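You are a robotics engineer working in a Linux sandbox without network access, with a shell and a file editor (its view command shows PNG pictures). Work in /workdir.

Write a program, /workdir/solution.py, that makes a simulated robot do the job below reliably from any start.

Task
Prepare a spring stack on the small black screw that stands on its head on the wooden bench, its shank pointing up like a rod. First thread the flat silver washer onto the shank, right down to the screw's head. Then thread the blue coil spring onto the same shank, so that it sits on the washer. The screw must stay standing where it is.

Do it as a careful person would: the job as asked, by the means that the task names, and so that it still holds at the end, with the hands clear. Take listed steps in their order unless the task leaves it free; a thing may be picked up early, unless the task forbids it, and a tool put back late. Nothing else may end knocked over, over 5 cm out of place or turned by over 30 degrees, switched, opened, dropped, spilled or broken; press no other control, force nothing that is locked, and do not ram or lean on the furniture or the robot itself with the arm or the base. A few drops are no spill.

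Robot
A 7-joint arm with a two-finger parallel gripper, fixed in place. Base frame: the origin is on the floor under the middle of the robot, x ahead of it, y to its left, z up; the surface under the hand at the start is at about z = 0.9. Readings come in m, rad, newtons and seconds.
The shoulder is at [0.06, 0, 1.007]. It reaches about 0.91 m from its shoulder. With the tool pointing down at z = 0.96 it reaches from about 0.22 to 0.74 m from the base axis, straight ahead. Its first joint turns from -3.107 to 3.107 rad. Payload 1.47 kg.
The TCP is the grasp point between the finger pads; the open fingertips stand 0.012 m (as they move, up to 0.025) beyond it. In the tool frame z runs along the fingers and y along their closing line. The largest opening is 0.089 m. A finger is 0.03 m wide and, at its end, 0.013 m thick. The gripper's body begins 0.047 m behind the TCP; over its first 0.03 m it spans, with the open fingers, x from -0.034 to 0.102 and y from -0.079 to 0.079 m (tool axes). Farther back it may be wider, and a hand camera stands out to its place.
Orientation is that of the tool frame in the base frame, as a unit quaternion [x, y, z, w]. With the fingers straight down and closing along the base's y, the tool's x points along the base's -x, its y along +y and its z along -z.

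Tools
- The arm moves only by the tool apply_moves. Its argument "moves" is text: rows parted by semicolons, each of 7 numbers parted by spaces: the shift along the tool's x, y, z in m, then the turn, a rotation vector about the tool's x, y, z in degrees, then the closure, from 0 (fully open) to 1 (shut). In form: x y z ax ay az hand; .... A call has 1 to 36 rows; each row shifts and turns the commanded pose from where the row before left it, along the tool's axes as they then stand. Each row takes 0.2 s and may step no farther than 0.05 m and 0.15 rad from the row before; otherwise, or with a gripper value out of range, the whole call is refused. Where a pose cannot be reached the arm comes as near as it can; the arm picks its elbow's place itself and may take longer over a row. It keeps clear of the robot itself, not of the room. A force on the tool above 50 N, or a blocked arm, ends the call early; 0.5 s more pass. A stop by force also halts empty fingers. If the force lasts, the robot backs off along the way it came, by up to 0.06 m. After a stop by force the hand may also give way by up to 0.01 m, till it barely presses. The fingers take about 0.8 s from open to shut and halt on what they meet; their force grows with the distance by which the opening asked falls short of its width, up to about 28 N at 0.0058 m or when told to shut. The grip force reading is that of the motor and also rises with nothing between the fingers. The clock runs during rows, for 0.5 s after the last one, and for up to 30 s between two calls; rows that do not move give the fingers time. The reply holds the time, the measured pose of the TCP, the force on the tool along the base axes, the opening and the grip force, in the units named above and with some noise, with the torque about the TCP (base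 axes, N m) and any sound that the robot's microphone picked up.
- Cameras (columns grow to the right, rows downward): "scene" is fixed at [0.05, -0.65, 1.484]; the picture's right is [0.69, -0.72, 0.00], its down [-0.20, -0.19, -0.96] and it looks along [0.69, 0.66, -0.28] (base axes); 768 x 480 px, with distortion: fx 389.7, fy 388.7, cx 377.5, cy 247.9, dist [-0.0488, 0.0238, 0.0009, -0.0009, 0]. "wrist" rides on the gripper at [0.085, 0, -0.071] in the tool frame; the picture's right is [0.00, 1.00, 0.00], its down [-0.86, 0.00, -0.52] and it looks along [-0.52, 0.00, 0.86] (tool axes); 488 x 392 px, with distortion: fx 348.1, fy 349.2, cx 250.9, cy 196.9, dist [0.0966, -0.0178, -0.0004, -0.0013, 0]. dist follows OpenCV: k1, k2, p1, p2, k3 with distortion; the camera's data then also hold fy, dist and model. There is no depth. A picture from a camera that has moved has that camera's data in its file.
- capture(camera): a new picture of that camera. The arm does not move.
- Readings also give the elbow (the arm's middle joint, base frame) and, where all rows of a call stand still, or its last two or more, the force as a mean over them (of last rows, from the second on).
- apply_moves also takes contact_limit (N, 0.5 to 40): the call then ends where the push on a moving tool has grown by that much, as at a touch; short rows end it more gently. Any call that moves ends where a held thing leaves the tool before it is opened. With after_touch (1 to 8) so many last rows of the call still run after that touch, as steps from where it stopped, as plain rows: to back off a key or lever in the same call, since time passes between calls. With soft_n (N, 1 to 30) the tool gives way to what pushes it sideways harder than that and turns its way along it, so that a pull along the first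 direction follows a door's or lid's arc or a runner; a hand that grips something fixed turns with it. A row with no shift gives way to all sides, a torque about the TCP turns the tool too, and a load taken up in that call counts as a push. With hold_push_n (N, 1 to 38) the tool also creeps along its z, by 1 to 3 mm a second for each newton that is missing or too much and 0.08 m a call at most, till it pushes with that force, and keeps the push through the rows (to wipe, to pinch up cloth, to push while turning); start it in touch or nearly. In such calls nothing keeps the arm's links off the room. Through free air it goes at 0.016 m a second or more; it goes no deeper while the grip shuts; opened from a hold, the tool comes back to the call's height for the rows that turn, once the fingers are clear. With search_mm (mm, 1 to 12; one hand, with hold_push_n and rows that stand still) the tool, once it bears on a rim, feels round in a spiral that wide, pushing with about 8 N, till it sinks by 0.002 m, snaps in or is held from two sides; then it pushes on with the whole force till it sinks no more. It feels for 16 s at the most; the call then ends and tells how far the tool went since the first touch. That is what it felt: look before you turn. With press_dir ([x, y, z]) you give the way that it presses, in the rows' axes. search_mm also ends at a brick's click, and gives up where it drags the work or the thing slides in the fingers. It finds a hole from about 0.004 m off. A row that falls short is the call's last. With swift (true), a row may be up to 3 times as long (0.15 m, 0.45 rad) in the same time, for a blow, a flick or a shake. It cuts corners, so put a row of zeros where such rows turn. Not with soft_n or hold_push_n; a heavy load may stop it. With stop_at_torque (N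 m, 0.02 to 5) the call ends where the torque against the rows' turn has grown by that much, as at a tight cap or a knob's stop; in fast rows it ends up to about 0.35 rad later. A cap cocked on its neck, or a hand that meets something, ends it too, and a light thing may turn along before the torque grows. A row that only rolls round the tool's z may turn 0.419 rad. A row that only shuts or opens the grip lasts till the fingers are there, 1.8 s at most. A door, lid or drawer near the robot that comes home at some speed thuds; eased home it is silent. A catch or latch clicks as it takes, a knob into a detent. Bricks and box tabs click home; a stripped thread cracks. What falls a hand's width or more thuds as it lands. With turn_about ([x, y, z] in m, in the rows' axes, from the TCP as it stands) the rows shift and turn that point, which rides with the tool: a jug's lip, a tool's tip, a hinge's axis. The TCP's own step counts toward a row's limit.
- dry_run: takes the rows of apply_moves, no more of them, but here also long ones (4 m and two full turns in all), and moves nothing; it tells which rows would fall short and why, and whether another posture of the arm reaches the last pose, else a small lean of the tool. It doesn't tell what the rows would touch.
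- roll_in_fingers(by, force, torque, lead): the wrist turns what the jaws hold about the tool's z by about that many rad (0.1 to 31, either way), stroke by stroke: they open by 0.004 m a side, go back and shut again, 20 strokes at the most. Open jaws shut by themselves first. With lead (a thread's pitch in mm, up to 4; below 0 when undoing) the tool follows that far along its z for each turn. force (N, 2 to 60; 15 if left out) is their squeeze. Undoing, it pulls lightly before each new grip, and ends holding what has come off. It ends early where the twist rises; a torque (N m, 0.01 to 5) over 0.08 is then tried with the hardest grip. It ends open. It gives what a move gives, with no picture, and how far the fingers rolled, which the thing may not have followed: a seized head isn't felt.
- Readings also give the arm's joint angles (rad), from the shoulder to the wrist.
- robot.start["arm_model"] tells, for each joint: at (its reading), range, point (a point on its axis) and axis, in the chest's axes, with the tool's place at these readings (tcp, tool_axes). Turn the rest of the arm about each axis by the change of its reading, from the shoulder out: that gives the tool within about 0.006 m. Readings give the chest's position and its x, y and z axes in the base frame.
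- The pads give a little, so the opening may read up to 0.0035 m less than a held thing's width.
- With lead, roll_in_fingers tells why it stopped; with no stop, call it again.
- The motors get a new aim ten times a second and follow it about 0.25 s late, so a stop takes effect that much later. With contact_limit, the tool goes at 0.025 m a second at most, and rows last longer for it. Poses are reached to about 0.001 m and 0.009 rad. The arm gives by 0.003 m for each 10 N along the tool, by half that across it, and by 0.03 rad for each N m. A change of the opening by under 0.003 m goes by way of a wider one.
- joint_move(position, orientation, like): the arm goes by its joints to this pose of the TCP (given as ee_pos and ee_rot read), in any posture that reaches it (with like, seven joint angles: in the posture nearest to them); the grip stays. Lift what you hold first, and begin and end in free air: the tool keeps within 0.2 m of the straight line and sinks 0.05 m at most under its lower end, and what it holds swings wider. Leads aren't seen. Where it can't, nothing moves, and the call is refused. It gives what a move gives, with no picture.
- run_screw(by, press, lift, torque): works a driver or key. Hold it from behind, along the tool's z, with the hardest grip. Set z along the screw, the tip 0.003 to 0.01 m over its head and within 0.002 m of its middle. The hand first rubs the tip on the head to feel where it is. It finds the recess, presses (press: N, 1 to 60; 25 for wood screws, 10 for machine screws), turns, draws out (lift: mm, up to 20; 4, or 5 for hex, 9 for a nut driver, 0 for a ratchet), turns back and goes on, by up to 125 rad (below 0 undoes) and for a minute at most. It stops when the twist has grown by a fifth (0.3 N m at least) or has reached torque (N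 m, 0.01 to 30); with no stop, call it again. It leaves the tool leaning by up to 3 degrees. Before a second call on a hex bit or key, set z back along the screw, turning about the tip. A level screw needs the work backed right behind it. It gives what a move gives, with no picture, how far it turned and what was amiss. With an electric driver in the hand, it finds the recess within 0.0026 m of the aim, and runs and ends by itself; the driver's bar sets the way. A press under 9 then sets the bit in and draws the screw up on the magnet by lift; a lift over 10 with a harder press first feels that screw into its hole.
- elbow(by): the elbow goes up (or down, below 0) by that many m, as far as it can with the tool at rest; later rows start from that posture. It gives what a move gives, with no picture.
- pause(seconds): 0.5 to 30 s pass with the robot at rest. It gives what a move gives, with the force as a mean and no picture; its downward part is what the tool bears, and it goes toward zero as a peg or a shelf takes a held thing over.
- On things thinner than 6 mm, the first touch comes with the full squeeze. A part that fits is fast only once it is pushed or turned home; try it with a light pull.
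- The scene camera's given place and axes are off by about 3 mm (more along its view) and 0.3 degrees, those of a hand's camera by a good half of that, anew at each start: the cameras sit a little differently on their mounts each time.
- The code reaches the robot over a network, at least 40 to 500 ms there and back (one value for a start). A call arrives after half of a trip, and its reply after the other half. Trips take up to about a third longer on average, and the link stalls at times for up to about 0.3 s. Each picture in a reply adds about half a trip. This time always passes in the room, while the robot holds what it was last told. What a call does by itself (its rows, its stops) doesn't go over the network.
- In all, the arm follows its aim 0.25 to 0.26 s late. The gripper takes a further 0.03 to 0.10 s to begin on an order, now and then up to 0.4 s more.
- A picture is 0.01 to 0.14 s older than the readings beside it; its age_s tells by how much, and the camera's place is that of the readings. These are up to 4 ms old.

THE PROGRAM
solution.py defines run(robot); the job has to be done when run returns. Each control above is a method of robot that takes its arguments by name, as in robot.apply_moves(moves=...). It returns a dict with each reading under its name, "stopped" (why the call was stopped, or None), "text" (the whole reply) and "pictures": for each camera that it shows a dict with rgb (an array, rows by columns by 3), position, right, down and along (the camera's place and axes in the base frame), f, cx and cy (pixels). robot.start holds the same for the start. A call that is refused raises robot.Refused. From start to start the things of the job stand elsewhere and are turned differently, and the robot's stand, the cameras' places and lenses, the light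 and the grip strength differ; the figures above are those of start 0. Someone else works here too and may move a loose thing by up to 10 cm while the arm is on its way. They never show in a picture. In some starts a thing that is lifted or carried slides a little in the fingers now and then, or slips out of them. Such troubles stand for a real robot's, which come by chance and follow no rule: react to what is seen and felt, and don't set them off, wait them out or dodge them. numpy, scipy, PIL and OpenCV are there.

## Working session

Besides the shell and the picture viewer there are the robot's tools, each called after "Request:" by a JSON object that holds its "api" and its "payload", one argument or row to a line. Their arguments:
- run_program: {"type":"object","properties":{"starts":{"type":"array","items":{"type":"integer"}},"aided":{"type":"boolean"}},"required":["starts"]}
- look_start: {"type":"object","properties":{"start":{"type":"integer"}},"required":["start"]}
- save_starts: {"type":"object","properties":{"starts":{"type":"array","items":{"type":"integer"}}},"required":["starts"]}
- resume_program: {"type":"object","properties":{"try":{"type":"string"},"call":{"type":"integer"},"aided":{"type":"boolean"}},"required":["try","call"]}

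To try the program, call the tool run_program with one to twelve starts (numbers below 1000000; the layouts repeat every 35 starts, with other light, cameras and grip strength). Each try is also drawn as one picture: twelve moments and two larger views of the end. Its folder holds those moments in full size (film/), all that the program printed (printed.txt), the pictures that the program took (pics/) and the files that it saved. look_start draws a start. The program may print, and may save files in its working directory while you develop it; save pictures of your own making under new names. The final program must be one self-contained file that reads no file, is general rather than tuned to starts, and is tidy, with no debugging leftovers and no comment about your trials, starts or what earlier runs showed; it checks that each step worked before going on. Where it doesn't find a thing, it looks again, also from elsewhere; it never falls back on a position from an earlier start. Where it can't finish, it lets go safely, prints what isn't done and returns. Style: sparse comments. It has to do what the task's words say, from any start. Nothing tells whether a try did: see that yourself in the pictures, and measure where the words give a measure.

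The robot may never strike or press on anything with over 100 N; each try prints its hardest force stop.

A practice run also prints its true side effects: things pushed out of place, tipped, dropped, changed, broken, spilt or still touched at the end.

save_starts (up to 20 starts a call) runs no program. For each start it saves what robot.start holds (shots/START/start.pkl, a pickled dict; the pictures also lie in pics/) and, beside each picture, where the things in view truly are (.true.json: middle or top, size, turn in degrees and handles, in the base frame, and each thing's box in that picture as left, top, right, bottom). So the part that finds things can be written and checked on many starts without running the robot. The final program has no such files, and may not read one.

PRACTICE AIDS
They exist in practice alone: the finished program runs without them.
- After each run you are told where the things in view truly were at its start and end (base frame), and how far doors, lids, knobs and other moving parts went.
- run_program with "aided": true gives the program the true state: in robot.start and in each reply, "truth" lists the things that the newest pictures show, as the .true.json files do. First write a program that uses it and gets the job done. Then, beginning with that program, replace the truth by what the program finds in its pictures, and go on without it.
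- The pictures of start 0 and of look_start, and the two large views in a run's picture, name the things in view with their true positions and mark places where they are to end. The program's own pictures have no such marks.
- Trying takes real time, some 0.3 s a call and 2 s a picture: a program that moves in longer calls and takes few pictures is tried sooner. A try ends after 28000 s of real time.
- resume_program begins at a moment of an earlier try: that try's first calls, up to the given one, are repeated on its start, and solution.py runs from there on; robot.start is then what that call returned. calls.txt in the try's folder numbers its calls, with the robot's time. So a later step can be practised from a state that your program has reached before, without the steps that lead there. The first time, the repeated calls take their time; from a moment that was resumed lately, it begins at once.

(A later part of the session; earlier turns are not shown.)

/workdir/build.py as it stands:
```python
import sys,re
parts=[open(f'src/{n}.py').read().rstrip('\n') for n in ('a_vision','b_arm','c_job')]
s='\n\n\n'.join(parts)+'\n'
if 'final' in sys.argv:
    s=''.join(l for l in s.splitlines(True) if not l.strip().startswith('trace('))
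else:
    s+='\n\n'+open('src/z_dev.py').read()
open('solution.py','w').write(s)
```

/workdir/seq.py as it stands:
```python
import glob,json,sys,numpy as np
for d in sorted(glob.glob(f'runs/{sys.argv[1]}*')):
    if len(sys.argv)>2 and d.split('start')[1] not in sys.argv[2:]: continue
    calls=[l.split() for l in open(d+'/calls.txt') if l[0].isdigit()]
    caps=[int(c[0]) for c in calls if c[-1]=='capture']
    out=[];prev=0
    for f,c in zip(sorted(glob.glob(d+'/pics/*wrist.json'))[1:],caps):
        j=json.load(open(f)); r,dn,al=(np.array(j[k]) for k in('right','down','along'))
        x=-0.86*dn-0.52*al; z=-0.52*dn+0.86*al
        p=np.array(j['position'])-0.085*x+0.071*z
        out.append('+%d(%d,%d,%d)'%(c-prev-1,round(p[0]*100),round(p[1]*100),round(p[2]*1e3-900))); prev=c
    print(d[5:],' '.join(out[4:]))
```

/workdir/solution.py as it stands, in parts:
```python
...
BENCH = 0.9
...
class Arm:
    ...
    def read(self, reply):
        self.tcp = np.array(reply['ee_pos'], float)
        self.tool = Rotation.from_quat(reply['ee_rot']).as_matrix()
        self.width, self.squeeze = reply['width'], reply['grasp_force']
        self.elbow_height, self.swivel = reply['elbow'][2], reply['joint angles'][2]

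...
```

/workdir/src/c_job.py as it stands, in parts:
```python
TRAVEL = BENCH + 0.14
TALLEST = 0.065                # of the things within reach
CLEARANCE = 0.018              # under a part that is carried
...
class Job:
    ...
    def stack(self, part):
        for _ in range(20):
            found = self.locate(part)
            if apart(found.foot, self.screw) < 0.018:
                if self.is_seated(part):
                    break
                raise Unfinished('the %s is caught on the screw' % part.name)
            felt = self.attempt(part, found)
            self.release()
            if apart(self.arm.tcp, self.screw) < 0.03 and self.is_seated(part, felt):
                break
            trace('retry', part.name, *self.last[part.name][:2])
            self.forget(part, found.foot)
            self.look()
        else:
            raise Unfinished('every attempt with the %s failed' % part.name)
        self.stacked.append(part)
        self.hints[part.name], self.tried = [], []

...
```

Request:
{"api": "run_program", "payload": {
  "starts": [1024,1025,1026,1027,1028,1029,1030,1031,1032,1033,1034,1035],
  "aided": false
}}

```text
start 1024: the program ran to its end; ended at 119 s after 64 calls; force stops 0; side effects: none; picture: runs/025_start1024/film.png
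truly, at the start (base frame, m): washer middle [0.638, 0.236, 0.901], turned 3.0 degrees; cap screw middle [0.689, 0.005, 0.915], turned 1.0 degrees; die spring middle [0.791, 0.066, 0.919], turned -168.0 degrees; red shop rag middle [0.389, 0.347, 0.903]
truly, at the end (base frame, m): washer middle [0.689, 0.005, 0.911], turned -15.0 degrees; cap screw middle [0.69, 0.005, 0.915], turned 1.0 degrees; die spring middle [0.69, 0.006, 0.931], turned -176.0 degrees; blue parts bin middle [0.815, -0.107, 0.93], turned -45.0 degrees; o-ring middle [0.836, 0.112, 0.902], turned -135.0 degrees; green parts bin middle [0.942, -0.235, 0.93], turned -45.0 degrees; paint brush middle [1.041, -0.093, 0.908], turned -42.0 degrees; felt oil dauber middle [0.933, 0.311, 0.943], turned -135.0 degrees; felt oil pad middle [1.011, 0.234, 0.91], turned -135.0 degrees; inspection stamp middle [0.856, 0.389, 0.934], turned -45.0 degrees
The washer and the spring are on the screw.

start 1025: the program ran to its end; ended at 345 s after 175 calls; force stops 0; side effects: none; picture: runs/025_start1025/film.png
truly, at the start (base frame, m): washer middle [0.469, 0.438, 0.901], turned -37.0 degrees; cap screw middle [0.497, 0.315, 0.915], turned -27.0 degrees; die spring middle [0.577, -0.069, 0.919], turned -137.0 degrees; red shop rag middle [0.283, 0.382, 0.903]; left finishing bench drawer middle [0.541, 0.158, 0.778], slid to 0.0 (shut 0.0, open 0.415); o-ring middle [0.718, 0.28, 0.902], turned -135.0 degrees
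truly, at the end (base frame, m): washer middle [0.498, 0.315, 0.911], turned -33.0 degrees; cap screw middle [0.497, 0.315, 0.915], turned -27.0 degrees; die spring middle [0.498, 0.315, 0.931], turned -80.0 degrees; red shop rag middle [0.283, 0.382, 0.903]; o-ring middle [0.718, 0.28, 0.902], turned -135.0 degrees; blue ink pad middle [0.665, 0.509, 0.906], turned -45.0 degrees; inspection stamp middle [0.749, 0.424, 0.934], turned -45.0 degrees; left finishing bench drawer middle [0.541, 0.158, 0.778], slid to 0.0 (shut 0.0, open 0.415); cracked rusty washer middle [0.708, 0.093, 0.905], turned -95.0 degrees; blue parts bin middle [0.697, 0.061, 0.93], turned -45.0 degrees; felt oil dauber middle [0.827, 0.347, 0.943], turned -135.0 degrees; route card middle [0.509, 0.636, 0.901], turned -41.0 degrees; felt oil pad middle [0.905, 0.269, 0.91], turned -135.0 degrees
truly, parts that move: left finishing bench drawer slides from 0 (shut) to 415 (open) mm: 0 at the start, 0 to 0 on the way, 0 at the end
The washer and the spring are on the screw.

start 1026: the program ran to its end; ended at 127 s after 61 calls; force stops 0; side effects: none; picture: runs/025_start1026/film.png
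truly, at the start (base frame, m): washer middle [0.593, 0.277, 0.901], turned -17.0 degrees; cap screw middle [0.629, 0.06, 0.915], turned 84.0 degrees; die spring middle [0.52, 0.05, 0.919], turned 82.0 degrees; red shop rag middle [0.318, 0.346, 0.903]
truly, at the end (base frame, m): washer middle [0.629, 0.06, 0.911], turned -36.0 degrees; cap screw middle [0.629, 0.06, 0.915], turned 84.0 degrees; die spring middle [0.63, 0.06, 0.931], turned 82.0 degrees; o-ring middle [0.646, 0.137, 0.902], turned -135.0 degrees; cracked rusty washer middle [0.635, -0.051, 0.905], turned -95.0 degrees; blue parts bin middle [0.624, -0.083, 0.93], turned -45.0 degrees; cracked rusty washer middle [0.616, -0.11, 0.905], turned 35.0 degrees; paint brush middle [0.851, -0.068, 0.908], turned -42.0 degrees; left finishing bench drawer middle [0.577, 0.123, 0.778], slid to 0.0 (shut 0.0, open 0.415); green parts bin middle [0.752, -0.21, 0.93], turned -45.0 degrees; felt oil dauber middle [0.863, 0.311, 0.943], turned -135.0 degrees; felt oil pad middle [0.94, 0.234, 0.91], turned -135.0 degrees; inspection stamp middle [0.785, 0.389, 0.934], turned -45.0 degrees
truly, parts that move: left finishing bench drawer slides from 0 (shut) to 415 (open) mm: 0 at the start, 0 to 0 on the way, 0 at the end
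The washer and the spring are on the screw.

start 1027: the program ran to its end; ended at 137 s after 60 calls; force stops 0; side effects: none; picture: runs/025_start1027/film.png
truly, at the start (base frame, m): washer middle [0.647, 0.199, 0.901], turned 59.0 degrees; cap screw middle [0.645, 0.118, 0.915], turned 110.0 degrees; die spring middle [0.727, 0.181, 0.919], turned -15.0 degrees; red shop rag middle [0.354, 0.311, 0.903]
truly, at the end (base frame, m): washer middle [0.646, 0.117, 0.911], turned 50.0 degrees; cap screw middle [0.645, 0.117, 0.915], turned 110.0 degrees; die spring middle [0.645, 0.118, 0.931], turned -15.0 degrees; blue parts bin middle [0.771, -0.006, 0.93], turned -45.0 degrees; cracked rusty washer middle [0.782, 0.026, 0.905], turned -95.0 degrees; o-ring middle [0.793, 0.213, 0.902], turned -135.0 degrees; left finishing bench drawer middle [0.612, 0.088, 0.778], slid to 0.0 (shut 0.0, open 0.415); inspection stamp middle [0.82, 0.354, 0.934], turned -45.0 degrees; felt oil dauber middle [0.898, 0.276, 0.943], turned -135.0 degrees; blue ink pad middle [0.735, 0.439, 0.906], turned -45.0 degrees; felt oil pad middle [0.976, 0.198, 0.91], turned -135.0 degrees; red shop rag middle [0.354, 0.311, 0.903]; green parts bin middle [0.899, -0.133, 0.93], turned -45.0 degrees; paint brush middle [0.998, 0.008, 0.908], turned -42.0 degrees
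truly, parts that move: left finishing bench drawer slides from 0 (shut) to 415 (open) mm: 0 at the start, 0 to 0 on the way, 0 at the end
The washer and the spring are on the screw.

start 1028: the program ran to its end; ended at 112 s after 62 calls; force stops 0; side effects: none; picture: runs/025_start1028/film.png
truly, at the start (base frame, m): washer middle [0.559, 0.473, 0.901], turned 146.0 degrees; cap screw middle [0.648, 0.273, 0.915], turned 130.0 degrees; die spring middle [0.588, 0.344, 0.919], turned 84.0 degrees; red shop rag middle [0.318, 0.417, 0.903]
truly, at the end (base frame, m): cap screw middle [0.648, 0.273, 0.915], turned 129.0 degrees; die spring middle [0.648, 0.274, 0.931], turned 75.0 degrees; o-ring middle [0.747, 0.309, 0.902], turned -135.0 degrees; cracked rusty washer middle [0.737, 0.122, 0.905], turned -95.0 degrees; blue parts bin middle [0.726, 0.09, 0.93], turned -45.0 degrees; inspection stamp middle [0.785, 0.46, 0.934], turned -45.0 degrees; felt oil dauber middle [0.863, 0.382, 0.943], turned -135.0 degrees; left finishing bench drawer middle [0.577, 0.194, 0.778], slid to 0.0 (shut 0.0, open 0.415); blue ink pad middle [0.7, 0.545, 0.906], turned -45.0 degrees; felt oil pad middle [0.94, 0.304, 0.91], turned -135.0 degrees; red shop rag middle [0.318, 0.417, 0.903]; paint brush middle [0.952, 0.104, 0.908], turned -42.0 degrees; green parts bin middle [0.853, -0.037, 0.93], turned -45.0 degrees
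truly, parts that move: left finishing bench drawer slides from 0 (shut) to 415 (open) mm: 0 at the start, 0 to 0 on the way, 0 at the end
The washer and the spring are on the screw.

start 1029: the program ran to its end; ended at 114 s after 64 calls; force stops 0; side effects: none; picture: runs/025_start1029/film.png
truly, at the start (base frame, m): washer middle [0.624, 0.123, 0.901], turned 14.0 degrees; cap screw middle [0.643, 0.067, 0.915], turned -130.0 degrees; die spring middle [0.547, -0.162, 0.919], turned -140.0 degrees; blue parts bin middle [0.692, -0.126, 0.93], turned -45.0 degrees; cracked rusty washer middle [0.684, -0.153, 0.905], turned 35.0 degrees; cracked rusty washer middle [0.703, -0.094, 0.905], turned -95.0 degrees; o-ring middle [0.713, 0.093, 0.902], turned -135.0 degrees; left finishing bench drawer middle [0.541, 0.088, 0.778], slid to 0.0 (shut 0.0, open 0.415)
truly, at the end (base frame, m): washer middle [0.643, 0.067, 0.911], turned 5.0 degrees; cap screw middle [0.643, 0.067, 0.915], turned -130.0 degrees; die spring middle [0.642, 0.066, 0.931], turned -109.0 degrees; o-ring middle [0.713, 0.093, 0.902], turned -135.0 degrees; cracked rusty washer middle [0.703, -0.094, 0.905], turned -95.0 degrees; blue parts bin middle [0.692, -0.126, 0.93], turned -45.0 degrees; cracked rusty washer middle [0.684, -0.153, 0.905], turned 35.0 degrees; felt oil dauber middle [0.827, 0.276, 0.943], turned -135.0 degrees; felt oil pad middle [0.905, 0.198, 0.91], turned -135.0 degrees; inspection stamp middle [0.749, 0.354, 0.934], turned -45.0 degrees; paint brush middle [0.919, -0.112, 0.908], turned -42.0 degrees; green parts bin middle [0.82, -0.254, 0.93], turned -45.0 degrees; blue ink pad middle [0.665, 0.439, 0.906], turned -45.0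 degrees; steel cup middle [1.047, 0.085, 0.943], turned -135.0 degrees
truly, parts that move: left finishing bench drawer slides from 0 (shut) to 415 (open) mm: 0 at the start, 0 to 0 on the way, 0 at the end
The washer and the spring are on the screw.

start 1030: the program ran to its end; ended at 538 s after 264 calls; force stops 0; side effects: none; picture: runs/025_start1030/film.png
truly, at the start (base frame, m): washer middle [0.504, 0.381, 0.901], turned -46.0 degrees; cap screw middle [0.555, 0.25, 0.915], turned 65.0 degrees; die spring middle [0.36, 0.162, 0.919], turned 117.0 degrees; red shop rag middle [0.318, 0.346, 0.903]
truly, at the end (base frame, m): washer middle [0.555, 0.25, 0.911], turned -65.0 degrees; cap screw middle [0.555, 0.25, 0.915], turned 64.0 degrees; die spring middle [0.555, 0.251, 0.931], turned -48.0 degrees; o-ring middle [0.721, 0.212, 0.902], turned -135.0 degrees; red shop rag middle [0.318, 0.346, 0.903]; blue parts bin middle [0.699, -0.008, 0.93], turned -45.0 degrees; felt oil dauber middle [0.863, 0.311, 0.943], turned -135.0 degrees; route card middle [0.544, 0.601, 0.901], turned -41.0 degrees; felt oil pad middle [0.94, 0.234, 0.91], turned -135.0 degrees
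The washer and the spring are on the screw.

start 1031: the program ran to its end; ended at 115 s after 64 calls; force stops 0; side effects: none; picture: runs/025_start1031/film.png
truly, at the start (base frame, m): washer middle [0.578, 0.226, 0.901], turned 27.0 degrees; cap screw middle [0.551, 0.11, 0.915], turned 105.0 degrees; die spring middle [0.515, 0.074, 0.919], turned 94.0 degrees
truly, at the end (base frame, m): washer middle [0.552, 0.111, 0.911], turned 18.0 degrees; cap screw middle [0.552, 0.11, 0.915], turned 106.0 degrees; die spring middle [0.551, 0.109, 0.931], turned 94.0 degrees; o-ring middle [0.749, 0.128, 0.902], turned -135.0 degrees; blue parts bin middle [0.728, -0.091, 0.93], turned -45.0 degrees; cracked rusty washer middle [0.719, -0.118, 0.905], turned 35.0 degrees; red shop rag middle [0.318, 0.346, 0.903]; inspection stamp middle [0.785, 0.389, 0.934], turned -45.0 degrees; felt oil dauber middle [0.863, 0.311, 0.943], turned -135.0 degrees; blue ink pad middle [0.7, 0.474, 0.906], turned -45.0 degrees; felt oil pad middle [0.94, 0.234, 0.91], turned -135.0 degrees
truly, parts that move: left finishing bench drawer slides from 0 (shut) to 415 (open) mm: 0 at the start, 0 to 0 on the way, 0 at the end
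The washer and the spring are on the screw.

start 1032: the program ran to its end; ended at 148 s after 76 calls; force stops 0; side effects: none; picture: runs/025_start1032/film.png
truly, at the start (base frame, m): washer middle [0.597, 0.321, 0.901], turned 16.0 degrees; cap screw middle [0.599, 0.148, 0.915], turned 95.0 degrees; die spring middle [0.491, 0.216, 0.919], turned 79.0 degrees; red shop rag middle [0.354, 0.382, 0.903]
truly, at the end (base frame, m): washer middle [0.599, 0.148, 0.911], turned 1.0 degrees; cap screw middle [0.599, 0.148, 0.915], turned 95.0 degrees; die spring middle [0.599, 0.147, 0.931], turned 71.0 degrees; o-ring middle [0.678, 0.169, 0.902], turned -135.0 degrees; blue parts bin middle [0.657, -0.05, 0.93], turned -45.0 degrees; cracked rusty washer middle [0.648, -0.077, 0.905], turned 35.0 degrees; red shop rag middle [0.354, 0.382, 0.903]; paint brush middle [0.883, -0.036, 0.908], turned -42.0 degrees; inspection stamp middle [0.82, 0.424, 0.934], turned -45.0 degrees; felt oil dauber middle [0.898, 0.347, 0.943], turned -135.0 degrees; green parts bin middle [0.784, -0.177, 0.93], turned -45.0 degrees; blue ink pad middle [0.735, 0.509, 0.906], turned -45.0 degrees; felt oil pad middle [0.976, 0.269, 0.91], turned -135.0 degrees
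The washer and the spring are on the screw.

start 1033: the program ran to its end; ended at 175 s after 78 calls; force stops 0; side effects: none; picture: runs/025_start1033/film.png
truly, at the start (base frame, m): washer middle [0.629, 0.296, 0.901], turned 136.0 degrees; cap screw middle [0.593, 0.13, 0.915], turned -130.0 degrees; die spring middle [0.689, 0.147, 0.919], turned -38.0 degrees; red shop rag middle [0.247, 0.346, 0.903]; blue parts bin middle [0.634, -0.002, 0.93], turned -45.0 degrees; cracked rusty washer middle [0.626, -0.029, 0.905], turned 35.0 degrees; o-ring middle [0.655, 0.217, 0.902], turned -135.0 degrees
truly, at the end (base frame, m): washer middle [0.593, 0.129, 0.911], turned 165.0 degrees; cap screw middle [0.593, 0.13, 0.915], turned -130.0 degrees; die spring middle [0.594, 0.13, 0.931], turned -20.0 degrees; o-ring middle [0.655, 0.217, 0.902], turned -135.0 degrees; blue parts bin middle [0.634, -0.002, 0.93], turned -45.0 degrees; cracked rusty washer middle [0.626, -0.029, 0.905], turned 35.0 degrees; felt oil dauber middle [0.792, 0.311, 0.943], turned -135.0 degrees; inspection stamp middle [0.714, 0.389, 0.934], turned -45.0 degrees; paint brush middle [0.861, 0.012, 0.908], turned -42.0 degrees; green parts bin middle [0.762, -0.129, 0.93], turned -45.0 degrees; blue ink pad middle [0.629, 0.474, 0.906], turned -45.0 degrees; red shop rag middle [0.247, 0.346, 0.903]
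The washer and the spring are on the screw.

start 1034: the program ran to its end; ended at 138 s after 62 calls; force stops 0; side effects: none; picture: runs/025_start1034/film.png
truly, at the start (base frame, m): washer middle [0.636, 0.302, 0.901], turned -13.0 degrees; cap screw middle [0.594, 0.078, 0.915], turned 35.0 degrees; die spring middle [0.538, 0.093, 0.919], turned 144.0 degrees; blue parts bin middle [0.677, -0.03, 0.93], turned -45.0 degrees; cracked rusty washer middle [0.688, 0.002, 0.905], turned -95.0 degrees; cracked rusty washer middle [0.669, -0.057, 0.905], turned 35.0 degrees; o-ring middle [0.699, 0.19, 0.902], turned -135.0 degrees; red shop rag middle [0.283, 0.311, 0.903]
truly, at the end (base frame, m): washer middle [0.594, 0.078, 0.911], turned -31.0 degrees; cap screw middle [0.594, 0.078, 0.915], turned 35.0 degrees; die spring middle [0.593, 0.078, 0.931], turned 145.0 degrees; blue parts bin middle [0.677, -0.03, 0.93], turned -45.0 degrees; cracked rusty washer middle [0.688, 0.002, 0.905], turned -95.0 degrees; cracked rusty washer middle [0.669, -0.057, 0.905], turned 35.0 degrees; o-ring middle [0.699, 0.19, 0.902], turned -135.0 degrees; felt oil dauber middle [0.827, 0.276, 0.943], turned -135.0 degrees; inspection stamp middle [0.749, 0.354, 0.934], turned -45.0 degrees; green parts bin middle [0.805, -0.157, 0.93], turned -45.0 degrees; paint brush middle [0.904, -0.015, 0.908], turned -42.0 degrees; felt oil pad middle [0.905, 0.198, 0.91], turned -135.0 degrees; blue ink pad middle [0.665, 0.439, 0.906], turned -45.0 degrees
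The washer and the spring are on the screw.

start 1035: the program ran to its end; ended at 208 s after 116 calls; force stops 0; side effects: none; picture: runs/025_start1035/film.png
truly, at the start (base frame, m): washer middle [0.488, 0.262, 0.901], turned -133.0 degrees; cap screw middle [0.525, 0.162, 0.915], turned 116.0 degrees; die spring middle [0.569, -0.041, 0.919], turned -147.0 degrees; red shop rag middle [0.318, 0.346, 0.903]; blue parts bin middle [0.699, -0.063, 0.93], turned -45.0 degrees
truly, at the end (base frame, m): washer middle [0.526, 0.163, 0.911], turned -141.0 degrees; cap screw middle [0.525, 0.162, 0.915], turned 116.0 degrees; die spring middle [0.525, 0.162, 0.931], turned -30.0 degrees; o-ring middle [0.721, 0.156, 0.902], turned -135.0 degrees; blue parts bin middle [0.699, -0.063, 0.93], turned -45.0 degrees; red shop rag middle [0.318, 0.346, 0.903]; inspection stamp middle [0.785, 0.389, 0.934], turned -45.0 degrees; blue ink pad middle [0.7, 0.474, 0.906], turned -45.0 degrees; felt oil dauber middle [0.863, 0.311, 0.943], turned -135.0 degrees
The washer and the spring are on the screw.
```

```bash
cd /workdir && python seq.py 025 1025 1030 1032 1033 1035; python seq.py 025 1024 1026 1027 1028 1029 1031 1034 | awk '{print $1, NF-1}' | tr '\n' ';'
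```

```text
025_start1025 +1(47,44,139) +2(50,32,55) +4(48,44,58) +2(47,44,107) +2(54,42,140) +2(50,32,56) +4(55,42,55) +1(55,42,38) +9(54,40,121) +3(54,42,141) +2(50,32,57) +4(54,42,56) +1(55,42,37) +11(50,32,96) +3(46,33,94) +3(49,30,95) +0(49,30,95) +2(51,34,139) +2(50,32,57) +4(51,34,56) +1(51,34,36) +7(50,32,71) +5(50,32,95) +2(57,-7,140) +2(50,32,84) +4(58,-7,94) +1(58,-7,74) +2(58,-7,34) +2(50,31,92) +5(52,37,94) +1(52,37,139) +2(50,32,85) +4(52,37,93) +1(52,37,72) +2(52,37,34) +3(52,37,142) +1(52,37,139) +2(50,32,84) +4(52,37,91) +1(52,37,72) +2(52,37,34) +1(50,32,92) +5(50,32,94)
025_start1030 +2(51,38,141) +2(56,25,57) +4(51,38,57) +1(51,38,38) +7(56,25,70) +5(56,25,95) +2(36,16,139) +2(56,25,85) +4(36,16,92) +1(36,16,73) +2(36,16,34) +3(44,20,141) +1(38,20,139) +9(41,18,87) +1(41,18,139) +7(48,20,110) +2(48,22,141) +9(41,18,87) +1(41,18,141) +7(42,18,109) +2(41,18,139) +7(48,27,110) +2(49,27,140) +7(49,26,111) +2(49,27,140) +8(49,26,111) +2(47,26,141) +7(48,24,113) +2(49,23,140) +9(42,17,108) +2(41,18,140) +2(55,25,84) +4(41,18,96) +2(41,18,145) +2(37,10,141) +2(56,25,83) +4(37,10,93) +1(37,10,74) +2(37,10,35) +3(50,20,145) +1(45,16,219) +1(43,18,139) +9(48,22,86) +1(48,22,141) +9(38,16,81) +3(37,17,140) +2(56,25,84) +4(38,17,93) +1(37,17,74) +2(37,17,34) +3(41,18,140) +1(37,17,139) +2(56,25,85) +4(37,17,93) +1(37,17,72) +2(37,17,34) +1(56,25,91) +5(56,25,95)
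025_start1032 +1(59,32,140) +2(60,15,56) +4(60,32,56) +2(60,32,106) +2(58,31,219) +1(52,29,138) +2(60,15,55) +4(52,29,57) +1(52,29,36) +7(60,15,71) +5(60,15,95) +2(49,22,140) +2(60,15,84) +4(49,22,92) +1(49,22,72) +2(49,21,34) +1(60,15,90) +5(60,15,95)
025_start1033 +1(63,30,138) +2(59,13,56) +4(63,30,56) +2(63,30,105) +2(60,28,219) +2(59,38,139) +2(59,13,57) +4(59,38,58) +1(59,38,36) +8(60,13,70) +5(59,13,94) +2(69,15,140) +2(59,13,83) +4(69,15,92) +1(69,15,71) +2(69,15,33) +1(59,13,90) +4(59,13,95)
025_start1035 +1(48,26,140) +2(52,16,56) +4(49,26,56) +1(49,26,36) +10(49,26,104) +2(49,26,140) +2(52,16,56) +4(49,26,58) +1(49,26,37) +7(52,16,69) +5(52,16,94) +2(57,-4,139) +2(52,16,85) +4(57,-4,92) +1(57,-4,73) +2(57,-4,34) +3(55,3,142) +1(55,-1,138) +9(55,7,112) +2(55,7,140) +2(52,16,85) +4(55,7,94) +1(55,6,73) +2(54,7,34) +1(52,16,92) +5(53,16,94)
025_start1024 14;025_start1026 13;025_start1027 13;025_start1028 13;025_start1029 13;025_start1031 13;025_start1034 13;
```

View /workdir/runs/025_start1030/film.png

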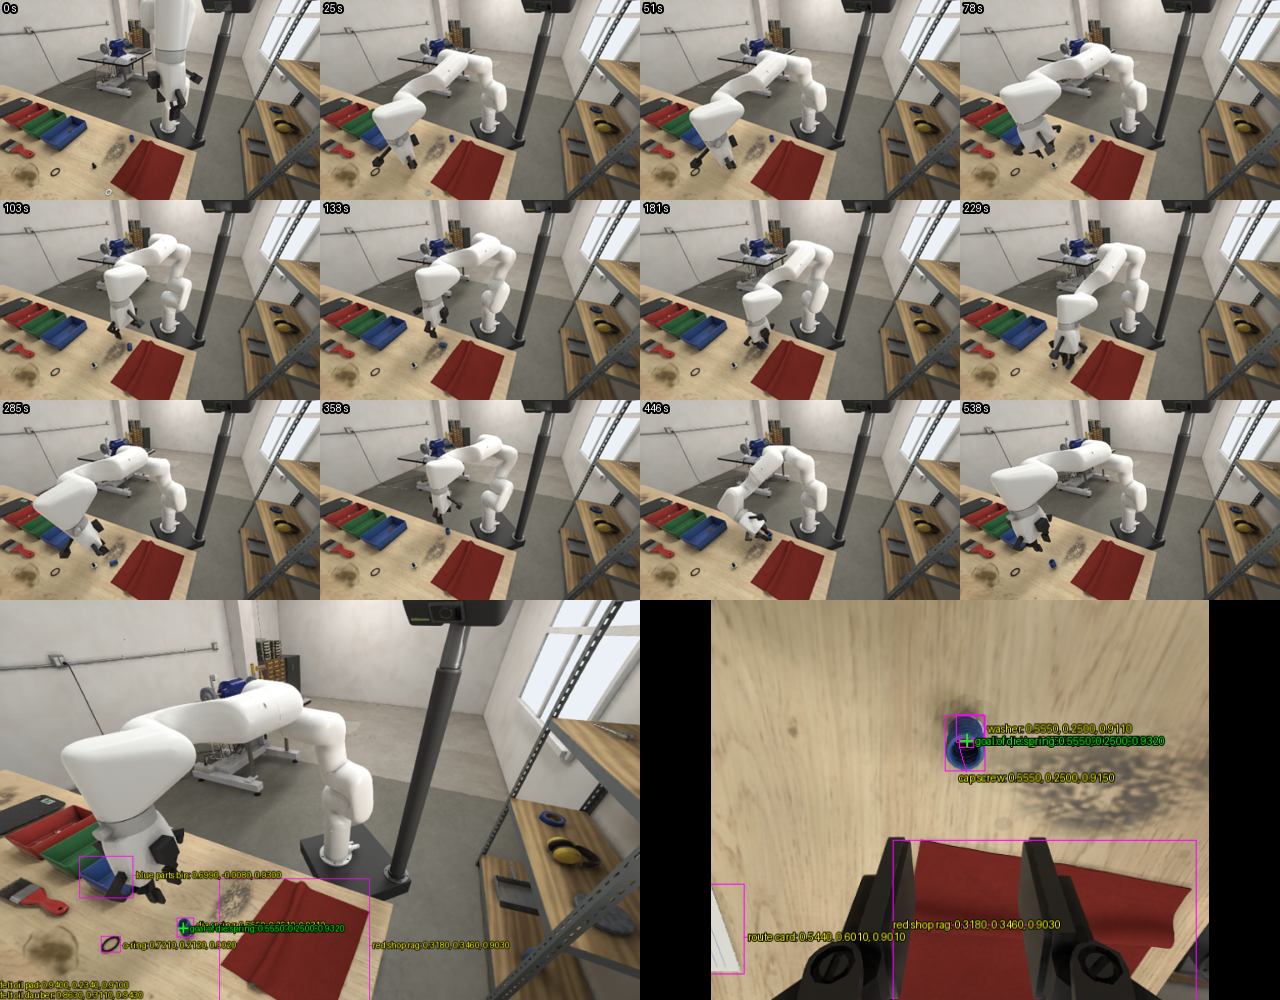

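```bash
cd /workdir && python - <<'E'
def rep(f,a,b):
    s=open(f).read(); assert s.count(a)==1,(f,a,s.count(a)); open(f,'w').write(s.replace(a,b))
J='src/c_job.py'
rep(J,"        for _ in range(20):\n            found","        for _ in range(ATTEMPTS):\n            found")
rep(J,"TRAVEL = BENCH + 0.14\n","ATTEMPTS = 30                  # per part\nTRAVEL = BENCH + 0.14\n")
E
python build.py final && python -m py_compile solution.py && cp solution.py final_026.py && diff final_024.py solution.py
```

```text
530a531
> ATTEMPTS = 30                  # per part
1005c1006
<         for _ in range(20):
---
>         for _ in range(ATTEMPTS):
```

Request:
{"api": "run_program", "payload": {
  "starts": [1036,1037,1038,1039,1040,1041,1042,1043,1044,1045,1046,1047],
  "aided": false
}}

```text
start 1036: the program ran to its end; ended at 249 s after 128 calls; force stops 0; side effects: none; picture: runs/026_start1036/film.png
truly, at the start (base frame, m): washer middle [0.629, 0.242, 0.901], turned 168.0 degrees; cap screw middle [0.585, 0.113, 0.915], turned -55.0 degrees; die spring middle [0.554, 0.214, 0.919], turned 116.0 degrees; red shop rag middle [0.354, 0.382, 0.903]
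truly, at the end (base frame, m): washer middle [0.585, 0.112, 0.911], turned 151.0 degrees; cap screw middle [0.585, 0.113, 0.915], turned -55.0 degrees; die spring middle [0.586, 0.113, 0.931], turned 138.0 degrees; o-ring middle [0.702, 0.193, 0.902], turned -135.0 degrees; cracked rusty washer middle [0.692, 0.006, 0.905], turned -95.0 degrees; blue parts bin middle [0.681, -0.026, 0.93], turned -45.0 degrees; left finishing bench drawer middle [0.612, 0.158, 0.778], slid to 0.0 (shut 0.0, open 0.415); green parts bin middle [0.808, -0.153, 0.93], turned -45.0 degrees; paint brush middle [0.907, -0.012, 0.908], turned -42.0 degrees; red shop rag middle [0.354, 0.382, 0.903]; felt oil dauber middle [0.898, 0.347, 0.943], turned -135.0 degrees; inspection stamp middle [0.82, 0.424, 0.934], turned -45.0 degrees
truly, parts that move: left finishing bench drawer slides from 0 (shut) to 415 (open) mm: 0 at the start, 0 to 0 on the way, 0 at the end
The washer and the spring are on the screw.

start 1037: the program ran to its end; ended at 109 s after 61 calls; force stops 0; side effects: none; picture: runs/026_start1037/film.png
truly, at the start (base frame, m): washer middle [0.548, 0.34, 0.901], turned -8.0 degrees; cap screw middle [0.462, 0.208, 0.915], turned -31.0 degrees; die spring middle [0.334, 0.154, 0.919], turned -110.0 degrees; red shop rag middle [0.283, 0.382, 0.903]; o-ring middle [0.63, 0.192, 0.902], turned -135.0 degrees; route card middle [0.509, 0.636, 0.901], turned -41.0 degrees
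truly, at the end (base frame, m): washer middle [0.463, 0.208, 0.911], turned -12.0 degrees; cap screw middle [0.462, 0.208, 0.915], turned -31.0 degrees; die spring middle [0.463, 0.21, 0.931], turned -110.0 degrees; o-ring middle [0.63, 0.192, 0.902], turned -135.0 degrees; red shop rag middle [0.283, 0.382, 0.903]; blue parts bin middle [0.609, -0.027, 0.93], turned -45.0 degrees; cracked rusty washer middle [0.6, -0.054, 0.905], turned 35.0 degrees; inspection stamp middle [0.749, 0.424, 0.934], turned -45.0 degrees; blue ink pad middle [0.665, 0.509, 0.906], turned -45.0 degrees; felt oil dauber middle [0.827, 0.347, 0.943], turned -135.0 degrees
The washer and the spring are on the screw.

start 1038: the program ran to its end; ended at 131 s after 59 calls; force stops 0; side effects: none; picture: runs/026_start1038/film.png
truly, at the start (base frame, m): washer middle [0.538, 0.329, 0.901], turned 75.0 degrees; cap screw middle [0.66, 0.151, 0.915], turned 52.0 degrees; die spring middle [0.33, 0.108, 0.919], turned 159.0 degrees; blue parts bin middle [0.605, -0.039, 0.93], turned -45.0 degrees; cracked rusty washer middle [0.597, -0.066, 0.905], turned 35.0 degrees; cracked rusty washer middle [0.616, -0.007, 0.905], turned -95.0 degrees; green parts bin middle [0.733, -0.167, 0.93], turned -45.0 degrees; o-ring middle [0.626, 0.18, 0.902], turned -135.0 degrees
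truly, at the end (base frame, m): washer middle [0.66, 0.152, 0.911], turned 57.0 degrees; cap screw middle [0.66, 0.151, 0.915], turned 52.0 degrees; die spring middle [0.658, 0.149, 0.931], turned 150.0 degrees; o-ring middle [0.626, 0.18, 0.902], turned -135.0 degrees; cracked rusty washer middle [0.616, -0.007, 0.905], turned -95.0 degrees; blue parts bin middle [0.605, -0.039, 0.93], turned -45.0 degrees; felt oil dauber middle [0.827, 0.276, 0.943], turned -135.0 degrees; inspection stamp middle [0.749, 0.354, 0.934], turned -45.0 degrees; cracked rusty washer middle [0.597, -0.066, 0.905], turned 35.0 degrees; felt oil pad middle [0.905, 0.198, 0.91], turned -135.0 degrees; paint brush middle [0.832, -0.025, 0.908], turned -42.0 degrees; blue ink pad middle [0.665, 0.439, 0.906], turned -45.0 degrees; green parts bin middle [0.733, -0.167, 0.93], turned -45.0 degrees; steel cup middle [1.047, 0.085, 0.943], turned -135.0 degrees; red shop rag middle [0.283, 0.311, 0.903]
The washer and the spring are on the screw.

start 1039: the program ran to its end; ended at 124 s after 61 calls; force stops 0; side effects: none; picture: runs/026_start1039/film.png
truly, at the start (base frame, m): washer middle [0.581, 0.12, 0.901], turned 91.0 degrees; cap screw middle [0.618, -0.006, 0.915], turned 115.0 degrees; die spring middle [0.528, 0.05, 0.919], turned 131.0 degrees; cracked rusty washer middle [0.69, -0.16, 0.905], turned 35.0 degrees; blue parts bin middle [0.699, -0.133, 0.93], turned -45.0 degrees; cracked rusty washer middle [0.709, -0.101, 0.905], turned -95.0 degrees
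truly, at the end (base frame, m): washer middle [0.619, -0.005, 0.911], turned 81.0 degrees; cap screw middle [0.618, -0.005, 0.915], turned 115.0 degrees; die spring middle [0.618, -0.005, 0.931], turned 121.0 degrees; cracked rusty washer middle [0.709, -0.101, 0.905], turned -95.0 degrees; blue parts bin middle [0.699, -0.133, 0.93], turned -45.0 degrees; o-ring middle [0.72, 0.086, 0.902], turned -135.0 degrees; cracked rusty washer middle [0.69, -0.16, 0.905], turned 35.0 degrees; green parts bin middle [0.826, -0.26, 0.93], turned -45.0 degrees; paint brush middle [0.925, -0.119, 0.908], turned -42.0 degrees; felt oil dauber middle [0.827, 0.276, 0.943], turned -135.0 degrees; felt oil pad middle [0.905, 0.198, 0.91], turned -135.0 degrees; inspection stamp middle [0.749, 0.354, 0.934], turned -45.0 degrees
truly, parts that move: left finishing bench drawer slides from 0 (shut) to 415 (open) mm: 0 at the start, 0 to 0 on the way, 0 at the end
The washer and the spring are on the screw.

start 1040: the program ran to its end; ended at 135 s after 65 calls; force stops 0; side effects: none; picture: runs/026_start1040/film.png
truly, at the start (base frame, m): washer middle [0.583, 0.174, 0.901], turned -101.0 degrees; cap screw middle [0.641, 0.071, 0.915], turned 17.0 degrees; die spring middle [0.35, 0.17, 0.919], turned -49.0 degrees; blue parts bin middle [0.658, -0.049, 0.93], turned -45.0 degrees; cracked rusty washer middle [0.65, -0.076, 0.905], turned 35.0 degrees; cracked rusty washer middle [0.669, -0.017, 0.905], turned -95.0 degrees; green parts bin middle [0.786, -0.176, 0.93], turned -45.0 degrees
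truly, at the end (base frame, m): cap screw middle [0.641, 0.071, 0.915], turned 17.0 degrees; die spring middle [0.641, 0.071, 0.931], turned -58.0 degrees; cracked rusty washer middle [0.669, -0.017, 0.905], turned -95.0 degrees; blue parts bin middle [0.658, -0.049, 0.93], turned -45.0 degrees; o-ring middle [0.679, 0.171, 0.902], turned -135.0 degrees; cracked rusty washer middle [0.65, -0.076, 0.905], turned 35.0 degrees; left finishing bench drawer middle [0.612, 0.158, 0.778], slid to 0.0 (shut 0.0, open 0.415); paint brush middle [0.885, -0.034, 0.908], turned -42.0 degrees; green parts bin middle [0.786, -0.176, 0.93], turned -45.0 degrees; felt oil dauber middle [0.898, 0.347, 0.943], turned -135.0 degrees; felt oil pad middle [0.976, 0.269, 0.91], turned -135.0 degrees; inspection stamp middle [0.82, 0.424, 0.934], turned -45.0 degrees
truly, parts that move: left finishing bench drawer slides from 0 (shut) to 415 (open) mm: 0 at the start, 0 to 0 on the way, 0 at the end
The washer and the spring are on the screw.

start 1041: the program ran to its end; ended at 180 s after 97 calls; force stops 0; side effects: none; picture: runs/026_start1041/film.png
truly, at the start (base frame, m): washer middle [0.582, 0.161, 0.901], turned 36.0 degrees; cap screw middle [0.585, 0.023, 0.915], turned 141.0 degrees; die spring middle [0.482, 0.069, 0.919], turned 135.0 degrees; red shop rag middle [0.318, 0.276, 0.903]
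truly, at the end (base frame, m): cap screw middle [0.585, 0.023, 0.915], turned 142.0 degrees; die spring middle [0.585, 0.023, 0.931], turned 113.0 degrees; o-ring middle [0.715, 0.091, 0.902], turned -135.0 degrees; cracked rusty washer middle [0.704, -0.096, 0.905], turned -95.0 degrees; blue parts bin middle [0.694, -0.128, 0.93], turned -45.0 degrees; cracked rusty washer middle [0.685, -0.155, 0.905], turned 35.0 degrees; felt oil dauber middle [0.863, 0.241, 0.943], turned -135.0 degrees; inspection stamp middle [0.785, 0.318, 0.934], turned -45.0 degrees; green parts bin middle [0.821, -0.255, 0.93], turned -45.0 degrees; paint brush middle [0.92, -0.114, 0.908], turned -42.0 degrees; red shop rag middle [0.318, 0.276, 0.903]; felt oil pad middle [0.94, 0.163, 0.91], turned -135.0 degrees; blue ink pad middle [0.7, 0.403, 0.906], turned -45.0 degrees
The washer and the spring are on the screw.

start 1042: the program ran to its end; ended at 120 s after 61 calls; force stops 0; side effects: none; picture: runs/026_start1042/film.png
truly, at the start (base frame, m): washer middle [0.553, 0.279, 0.901], turned 72.0 degrees; cap screw middle [0.532, 0.226, 0.915], turned 149.0 degrees; die spring middle [0.635, 0.115, 0.919], turned 148.0 degrees; red shop rag middle [0.283, 0.382, 0.903]
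truly, at the end (base frame, m): washer middle [0.532, 0.226, 0.911], turned 72.0 degrees; cap screw middle [0.532, 0.226, 0.915], turned 149.0 degrees; die spring middle [0.532, 0.226, 0.931], turned 166.0 degrees; o-ring middle [0.626, 0.188, 0.902], turned -135.0 degrees; blue parts bin middle [0.605, -0.031, 0.93], turned -45.0 degrees; inspection stamp middle [0.749, 0.424, 0.934], turned -45.0 degrees; cracked rusty washer middle [0.597, -0.058, 0.905], turned 35.0 degrees; red shop rag middle [0.283, 0.382, 0.903]; felt oil dauber middle [0.827, 0.347, 0.943], turned -135.0 degrees; blue ink pad middle [0.665, 0.509, 0.906], turned -45.0 degrees; felt oil pad middle [0.905, 0.269, 0.91], turned -135.0 degrees; paint brush middle [0.832, -0.017, 0.908], turned -42.0 degrees; route card middle [0.509, 0.636, 0.901], turned -41.0 degrees
The washer and the spring are on the screw.

start 1043: the program ran to its end; ended at 141 s after 67 calls; force stops 0; side effects: none; picture: runs/026_start1043/film.png
truly, at the start (base frame, m): washer middle [0.576, 0.121, 0.901], turned 5.0 degrees; cap screw middle [0.58, -0.039, 0.915], turned 17.0 degrees; die spring middle [0.553, 0.003, 0.919], turned 50.0 degrees
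truly, at the end (base frame, m): washer middle [0.58, -0.041, 0.911], turned -11.0 degrees; cap screw middle [0.58, -0.039, 0.915], turned 17.0 degrees; die spring middle [0.58, -0.04, 0.931], turned 50.0 degrees; blue parts bin middle [0.659, -0.119, 0.93], turned -45.0 degrees; cracked rusty washer middle [0.67, -0.087, 0.905], turned -95.0 degrees; o-ring middle [0.68, 0.101, 0.902], turned -135.0 degrees; left finishing bench drawer middle [0.612, 0.088, 0.778], slid to 0.0 (shut 0.0, open 0.415); green parts bin middle [0.786, -0.246, 0.93], turned -45.0 degrees; paint brush middle [0.885, -0.104, 0.908], turned -42.0 degrees
truly, parts that move: left finishing bench drawer slides from 0 (shut) to 415 (open) mm: 0 at the start, 0 to 0 on the way, 0 at the end
The washer and the spring are on the screw.

start 1044: the program ran to its end; ended at 141 s after 79 calls; force stops 0; side effects: none; picture: runs/026_start1044/film.png
truly, at the start (base frame, m): washer middle [0.456, 0.292, 0.901], turned -140.0 degrees; cap screw middle [0.484, 0.209, 0.915], turned -128.0 degrees; die spring middle [0.329, 0.04, 0.919], turned 49.0 degrees; blue parts bin middle [0.646, 0.009, 0.93], turned -45.0 degrees; cracked rusty washer middle [0.637, -0.018, 0.905], turned 35.0 degrees; cracked rusty washer middle [0.656, 0.041, 0.905], turned -95.0 degrees; red shop rag middle [0.248, 0.346, 0.903]
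truly, at the end (base frame, m): washer middle [0.484, 0.209, 0.911], turned -146.0 degrees; cap screw middle [0.484, 0.209, 0.915], turned -128.0 degrees; die spring middle [0.484, 0.21, 0.931], turned 67.0 degrees; o-ring middle [0.667, 0.228, 0.902], turned -135.0 degrees; blue parts bin middle [0.646, 0.009, 0.93], turned -45.0 degrees; red shop rag middle [0.248, 0.346, 0.903]; inspection stamp middle [0.714, 0.389, 0.934], turned -45.0 degrees; blue ink pad middle [0.629, 0.474, 0.906], turned -45.0 degrees; felt oil dauber middle [0.792, 0.311, 0.943], turned -135.0 degrees; felt oil pad middle [0.87, 0.233, 0.91], turned -135.0 degrees; route card middle [0.474, 0.601, 0.901], turned -41.0 degrees
truly, parts that move: left finishing bench drawer slides from 0 (shut) to 415 (open) mm: 0 at the start, 0 to 0 on the way, 0 at the end
The washer and the spring are on the screw.

start 1045: the program ran to its end; ended at 191 s after 93 calls; force stops 0; side effects: none; picture: runs/026_start1045/film.png
truly, at the start (base frame, m): washer middle [0.699, 0.219, 0.901], turned -146.0 degrees; cap screw middle [0.68, 0.033, 0.915], turned 77.0 degrees; die spring middle [0.497, 0.226, 0.919], turned -15.0 degrees; red shop rag middle [0.354, 0.382, 0.903]; blue parts bin middle [0.746, -0.039, 0.93], turned -45.0 degrees
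truly, at the end (base frame, m): washer middle [0.68, 0.033, 0.911], turned -168.0 degrees; cap screw middle [0.68, 0.033, 0.915], turned 77.0 degrees; die spring middle [0.681, 0.033, 0.931], turned -43.0 degrees; blue parts bin middle [0.746, -0.039, 0.93], turned -45.0 degrees; cracked rusty washer middle [0.757, -0.007, 0.905], turned -95.0 degrees; cracked rusty washer middle [0.737, -0.066, 0.905], turned 35.0 degrees; o-ring middle [0.767, 0.18, 0.902], turned -135.0 degrees; green parts bin middle [0.873, -0.166, 0.93], turned -45.0 degrees; paint brush middle [0.972, -0.025, 0.908], turned -42.0 degrees; felt oil dauber middle [0.898, 0.347, 0.943], turned -135.0 degrees; felt oil pad middle [0.976, 0.269, 0.91], turned -135.0 degrees; inspection stamp middle [0.82, 0.424, 0.934], turned -45.0 degrees
The washer and the spring are on the screw.

start 1046: the program ran to its end; ended at 113 s after 59 calls; force stops 0; side effects: none; picture: runs/026_start1046/film.png
truly, at the start (base frame, m): washer middle [0.583, 0.346, 0.901], turned 40.0 degrees; cap screw middle [0.575, 0.231, 0.915], turned -153.0 degrees; die spring middle [0.581, 0.171, 0.919], turned 63.0 degrees; red shop rag middle [0.283, 0.311, 0.903]
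truly, at the end (base frame, m): washer middle [0.575, 0.232, 0.911], turned 31.0 degrees; cap screw middle [0.575, 0.231, 0.915], turned -153.0 degrees; die spring middle [0.575, 0.231, 0.931], turned 67.0 degrees; o-ring middle [0.716, 0.206, 0.902], turned -135.0 degrees; inspection stamp middle [0.75, 0.354, 0.934], turned -45.0 degrees; blue ink pad middle [0.665, 0.438, 0.906], turned -45.0 degrees; felt oil dauber middle [0.827, 0.276, 0.943], turned -135.0 degrees; blue parts bin middle [0.694, -0.013, 0.93], turned -45.0 degrees; red shop rag middle [0.283, 0.311, 0.903]; felt oil pad middle [0.905, 0.198, 0.91], turned -135.0 degrees; route card middle [0.509, 0.566, 0.901], turned -41.0 degrees
The washer and the spring are on the screw.

start 1047: the program ran to its end; ended at 149 s after 75 calls; force stops 0; side effects: none; picture: runs/026_start1047/film.png
truly, at the start (base frame, m): washer middle [0.503, 0.303, 0.901], turned 86.0 degrees; cap screw middle [0.578, 0.178, 0.915], turned -62.0 degrees; die spring middle [0.486, 0.229, 0.919], turned -150.0 degrees; red shop rag middle [0.354, 0.382, 0.903]; blue parts bin middle [0.745, -0.037, 0.93], turned -45.0 degrees; cracked rusty washer middle [0.736, -0.064, 0.905], turned 35.0 degrees
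truly, at the end (base frame, m): washer middle [0.578, 0.179, 0.911], turned 76.0 degrees; cap screw middle [0.578, 0.178, 0.915], turned -62.0 degrees; die spring middle [0.579, 0.179, 0.931], turned -159.0 degrees; o-ring middle [0.766, 0.182, 0.902], turned -135.0 degrees; blue parts bin middle [0.745, -0.037, 0.93], turned -45.0 degrees; cracked rusty washer middle [0.736, -0.064, 0.905], turned 35.0 degrees; red shop rag middle [0.354, 0.382, 0.903]
The washer and the spring are on the screw.
```

```bash
cd /workdir && python seq.py 026 1036 1040 1041 1043 1044 1045 1047; python seq.py 026 1037 1038 1039 1042 1046 | awk '{print $1, NF-1}' | tr '\n' ';'; python - <<'E'
import cv2,numpy as np,glob
cols=[]
for d in sorted(glob.glob('runs/026_*')):
    fs=sorted(glob.glob(f'{d}/pics/*wrist.png'))[-2:]
    ims=[cv2.resize(cv2.imread(f)[120:270,200:305],None,fx=1.0,fy=1.0,interpolation=cv2.INTER_CUBIC) for f in fs]
    im=np.vstack(ims); cv2.putText(im,d[-4:],(2,12),0,0.45,(0,0,255),1); cols.append(im)
cv2.imwrite('v/a.png',np.hstack(cols))
E
cmp solution.py final_026.py && echo same
```

```text
026_start1036 +1(63,24,141) +2(59,11,56) +4(63,24,56) +1(63,24,36) +11(59,11,95) +3(62,9,95) +3(58,10,95) +0(58,10,95) +2(60,14,139) +2(59,11,57) +4(60,14,57) +1(60,14,37) +8(59,11,70) +5(59,11,94) +2(56,21,140) +2(59,11,84) +4(56,21,93) +1(56,21,73) +2(56,21,33) +3(58,14,142) +1(58,19,139) +9(60,19,84) +3(61,19,140) +2(59,11,85) +4(61,19,93) +1(61,19,73) +2(61,19,35) +1(59,11,93) +5(59,11,95)
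026_start1040 +1(58,17,140) +1(64,7,140) +1(64,7,139) +1(64,7,140) +2(64,7,56) +4(58,17,57) +1(58,17,37) +7(64,7,70) +5(64,7,94) +2(35,17,138) +2(64,7,85) +4(35,17,93) +1(35,17,73) +2(35,17,34) +1(64,7,89) +4(64,7,95)
026_start1041 +1(58,16,139) +2(58,2,55) +4(58,16,54) +2(58,16,104) +2(63,20,140) +2(59,2,57) +4(63,20,56) +1(63,20,37) +7(58,2,71) +3(58,2,70) +5(58,2,94) +2(48,6,140) +2(58,2,83) +4(48,7,93) +1(48,7,72) +2(48,7,34) +3(48,6,142) +1(47,7,141) +2(58,2,85) +4(48,7,93) +1(47,7,73) +2(48,7,34) +1(58,2,91) +4(58,2,94)
026_start1043 +1(57,12,138) +1(58,-4,139) +1(58,-4,140) +1(58,-4,139) +2(58,-4,56) +4(57,12,56) +1(58,12,37) +9(58,-4,70) +5(58,-4,95) +2(55,0,140) +2(58,-4,84) +4(55,0,93) +1(55,0,72) +2(55,0,33) +1(58,-4,91) +4(58,-4,96)
026_start1044 +2(46,30,139) +2(48,21,56) +4(46,30,56) +2(46,30,105) +2(46,30,220) +1(52,25,140) +2(48,21,56) +4(52,24,56) +1(52,24,36) +7(49,21,70) +5(49,21,94) +3(33,4,141) +2(49,21,84) +4(33,4,93) +1(32,4,73) +2(33,4,34) +1(48,21,91) +5(48,21,94)
026_start1045 +1(68,22,139) +1(68,3,139) +1(68,3,139) +1(68,3,139) +2(68,3,55) +4(70,22,56) +1(70,22,37) +8(68,3,71) +5(68,9,75) +1(68,9,139) +2(68,3,56) +4(68,9,56) +1(68,9,36) +7(68,3,69) +5(68,3,95) +2(49,23,139) +2(68,3,84) +4(49,23,92) +1(49,23,72) +2(49,23,34) +2(68,3,90) +4(68,3,95)
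026_start1047 +1(50,30,141) +2(58,18,56) +4(50,30,57) +2(50,31,107) +2(55,22,141) +2(58,18,57) +4(55,22,59) +1(55,22,39) +7(58,18,73) +5(58,18,95) +2(48,23,140) +2(58,18,85) +4(49,23,93) +1(49,23,72) +2(49,23,33) +1(58,18,90) +4(58,18,95)
026_start1037 13;026_start1038 13;026_start1039 13;026_start1042 13;026_start1046 13;same
```

View /workdir/v/a.png

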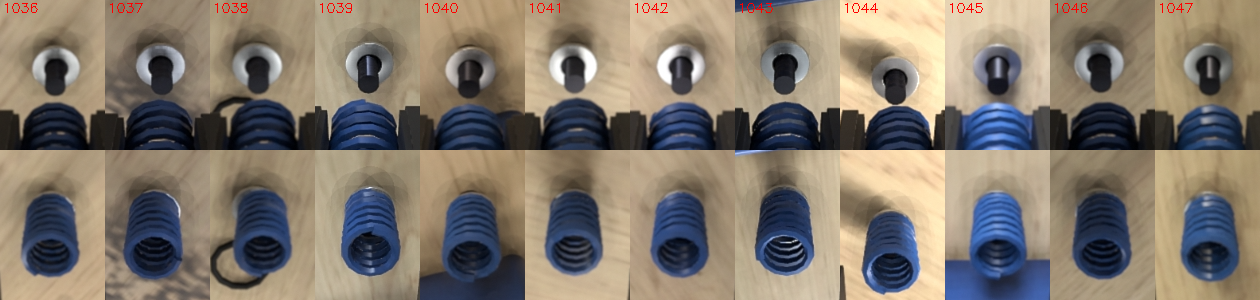

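```bash
cd /workdir && python - <<'E'
import cv2,numpy as np,glob
rows=[]
for d,idx in (('026_start1036',(7,8,12,21,22,23)),('026_start1041',(11,12,13,19,20,21)),('026_start1045',(10,11,12,13,16,17))):
    fs=sorted(glob.glob(f'runs/{d}/pics/*wrist.png'))[1:]
    ims=[]
    for i in idx:
        im=cv2.imread(fs[i])[90:350,145:355].copy(); cv2.putText(im,f'{d[-4:]} #{i}',(2,14),0,0.5,(0,0,255),1); ims.append(im)
    rows.append(np.hstack(ims))
cv2.imwrite('v/a.png',np.vstack(rows))
E
```

```text
(no output)
```

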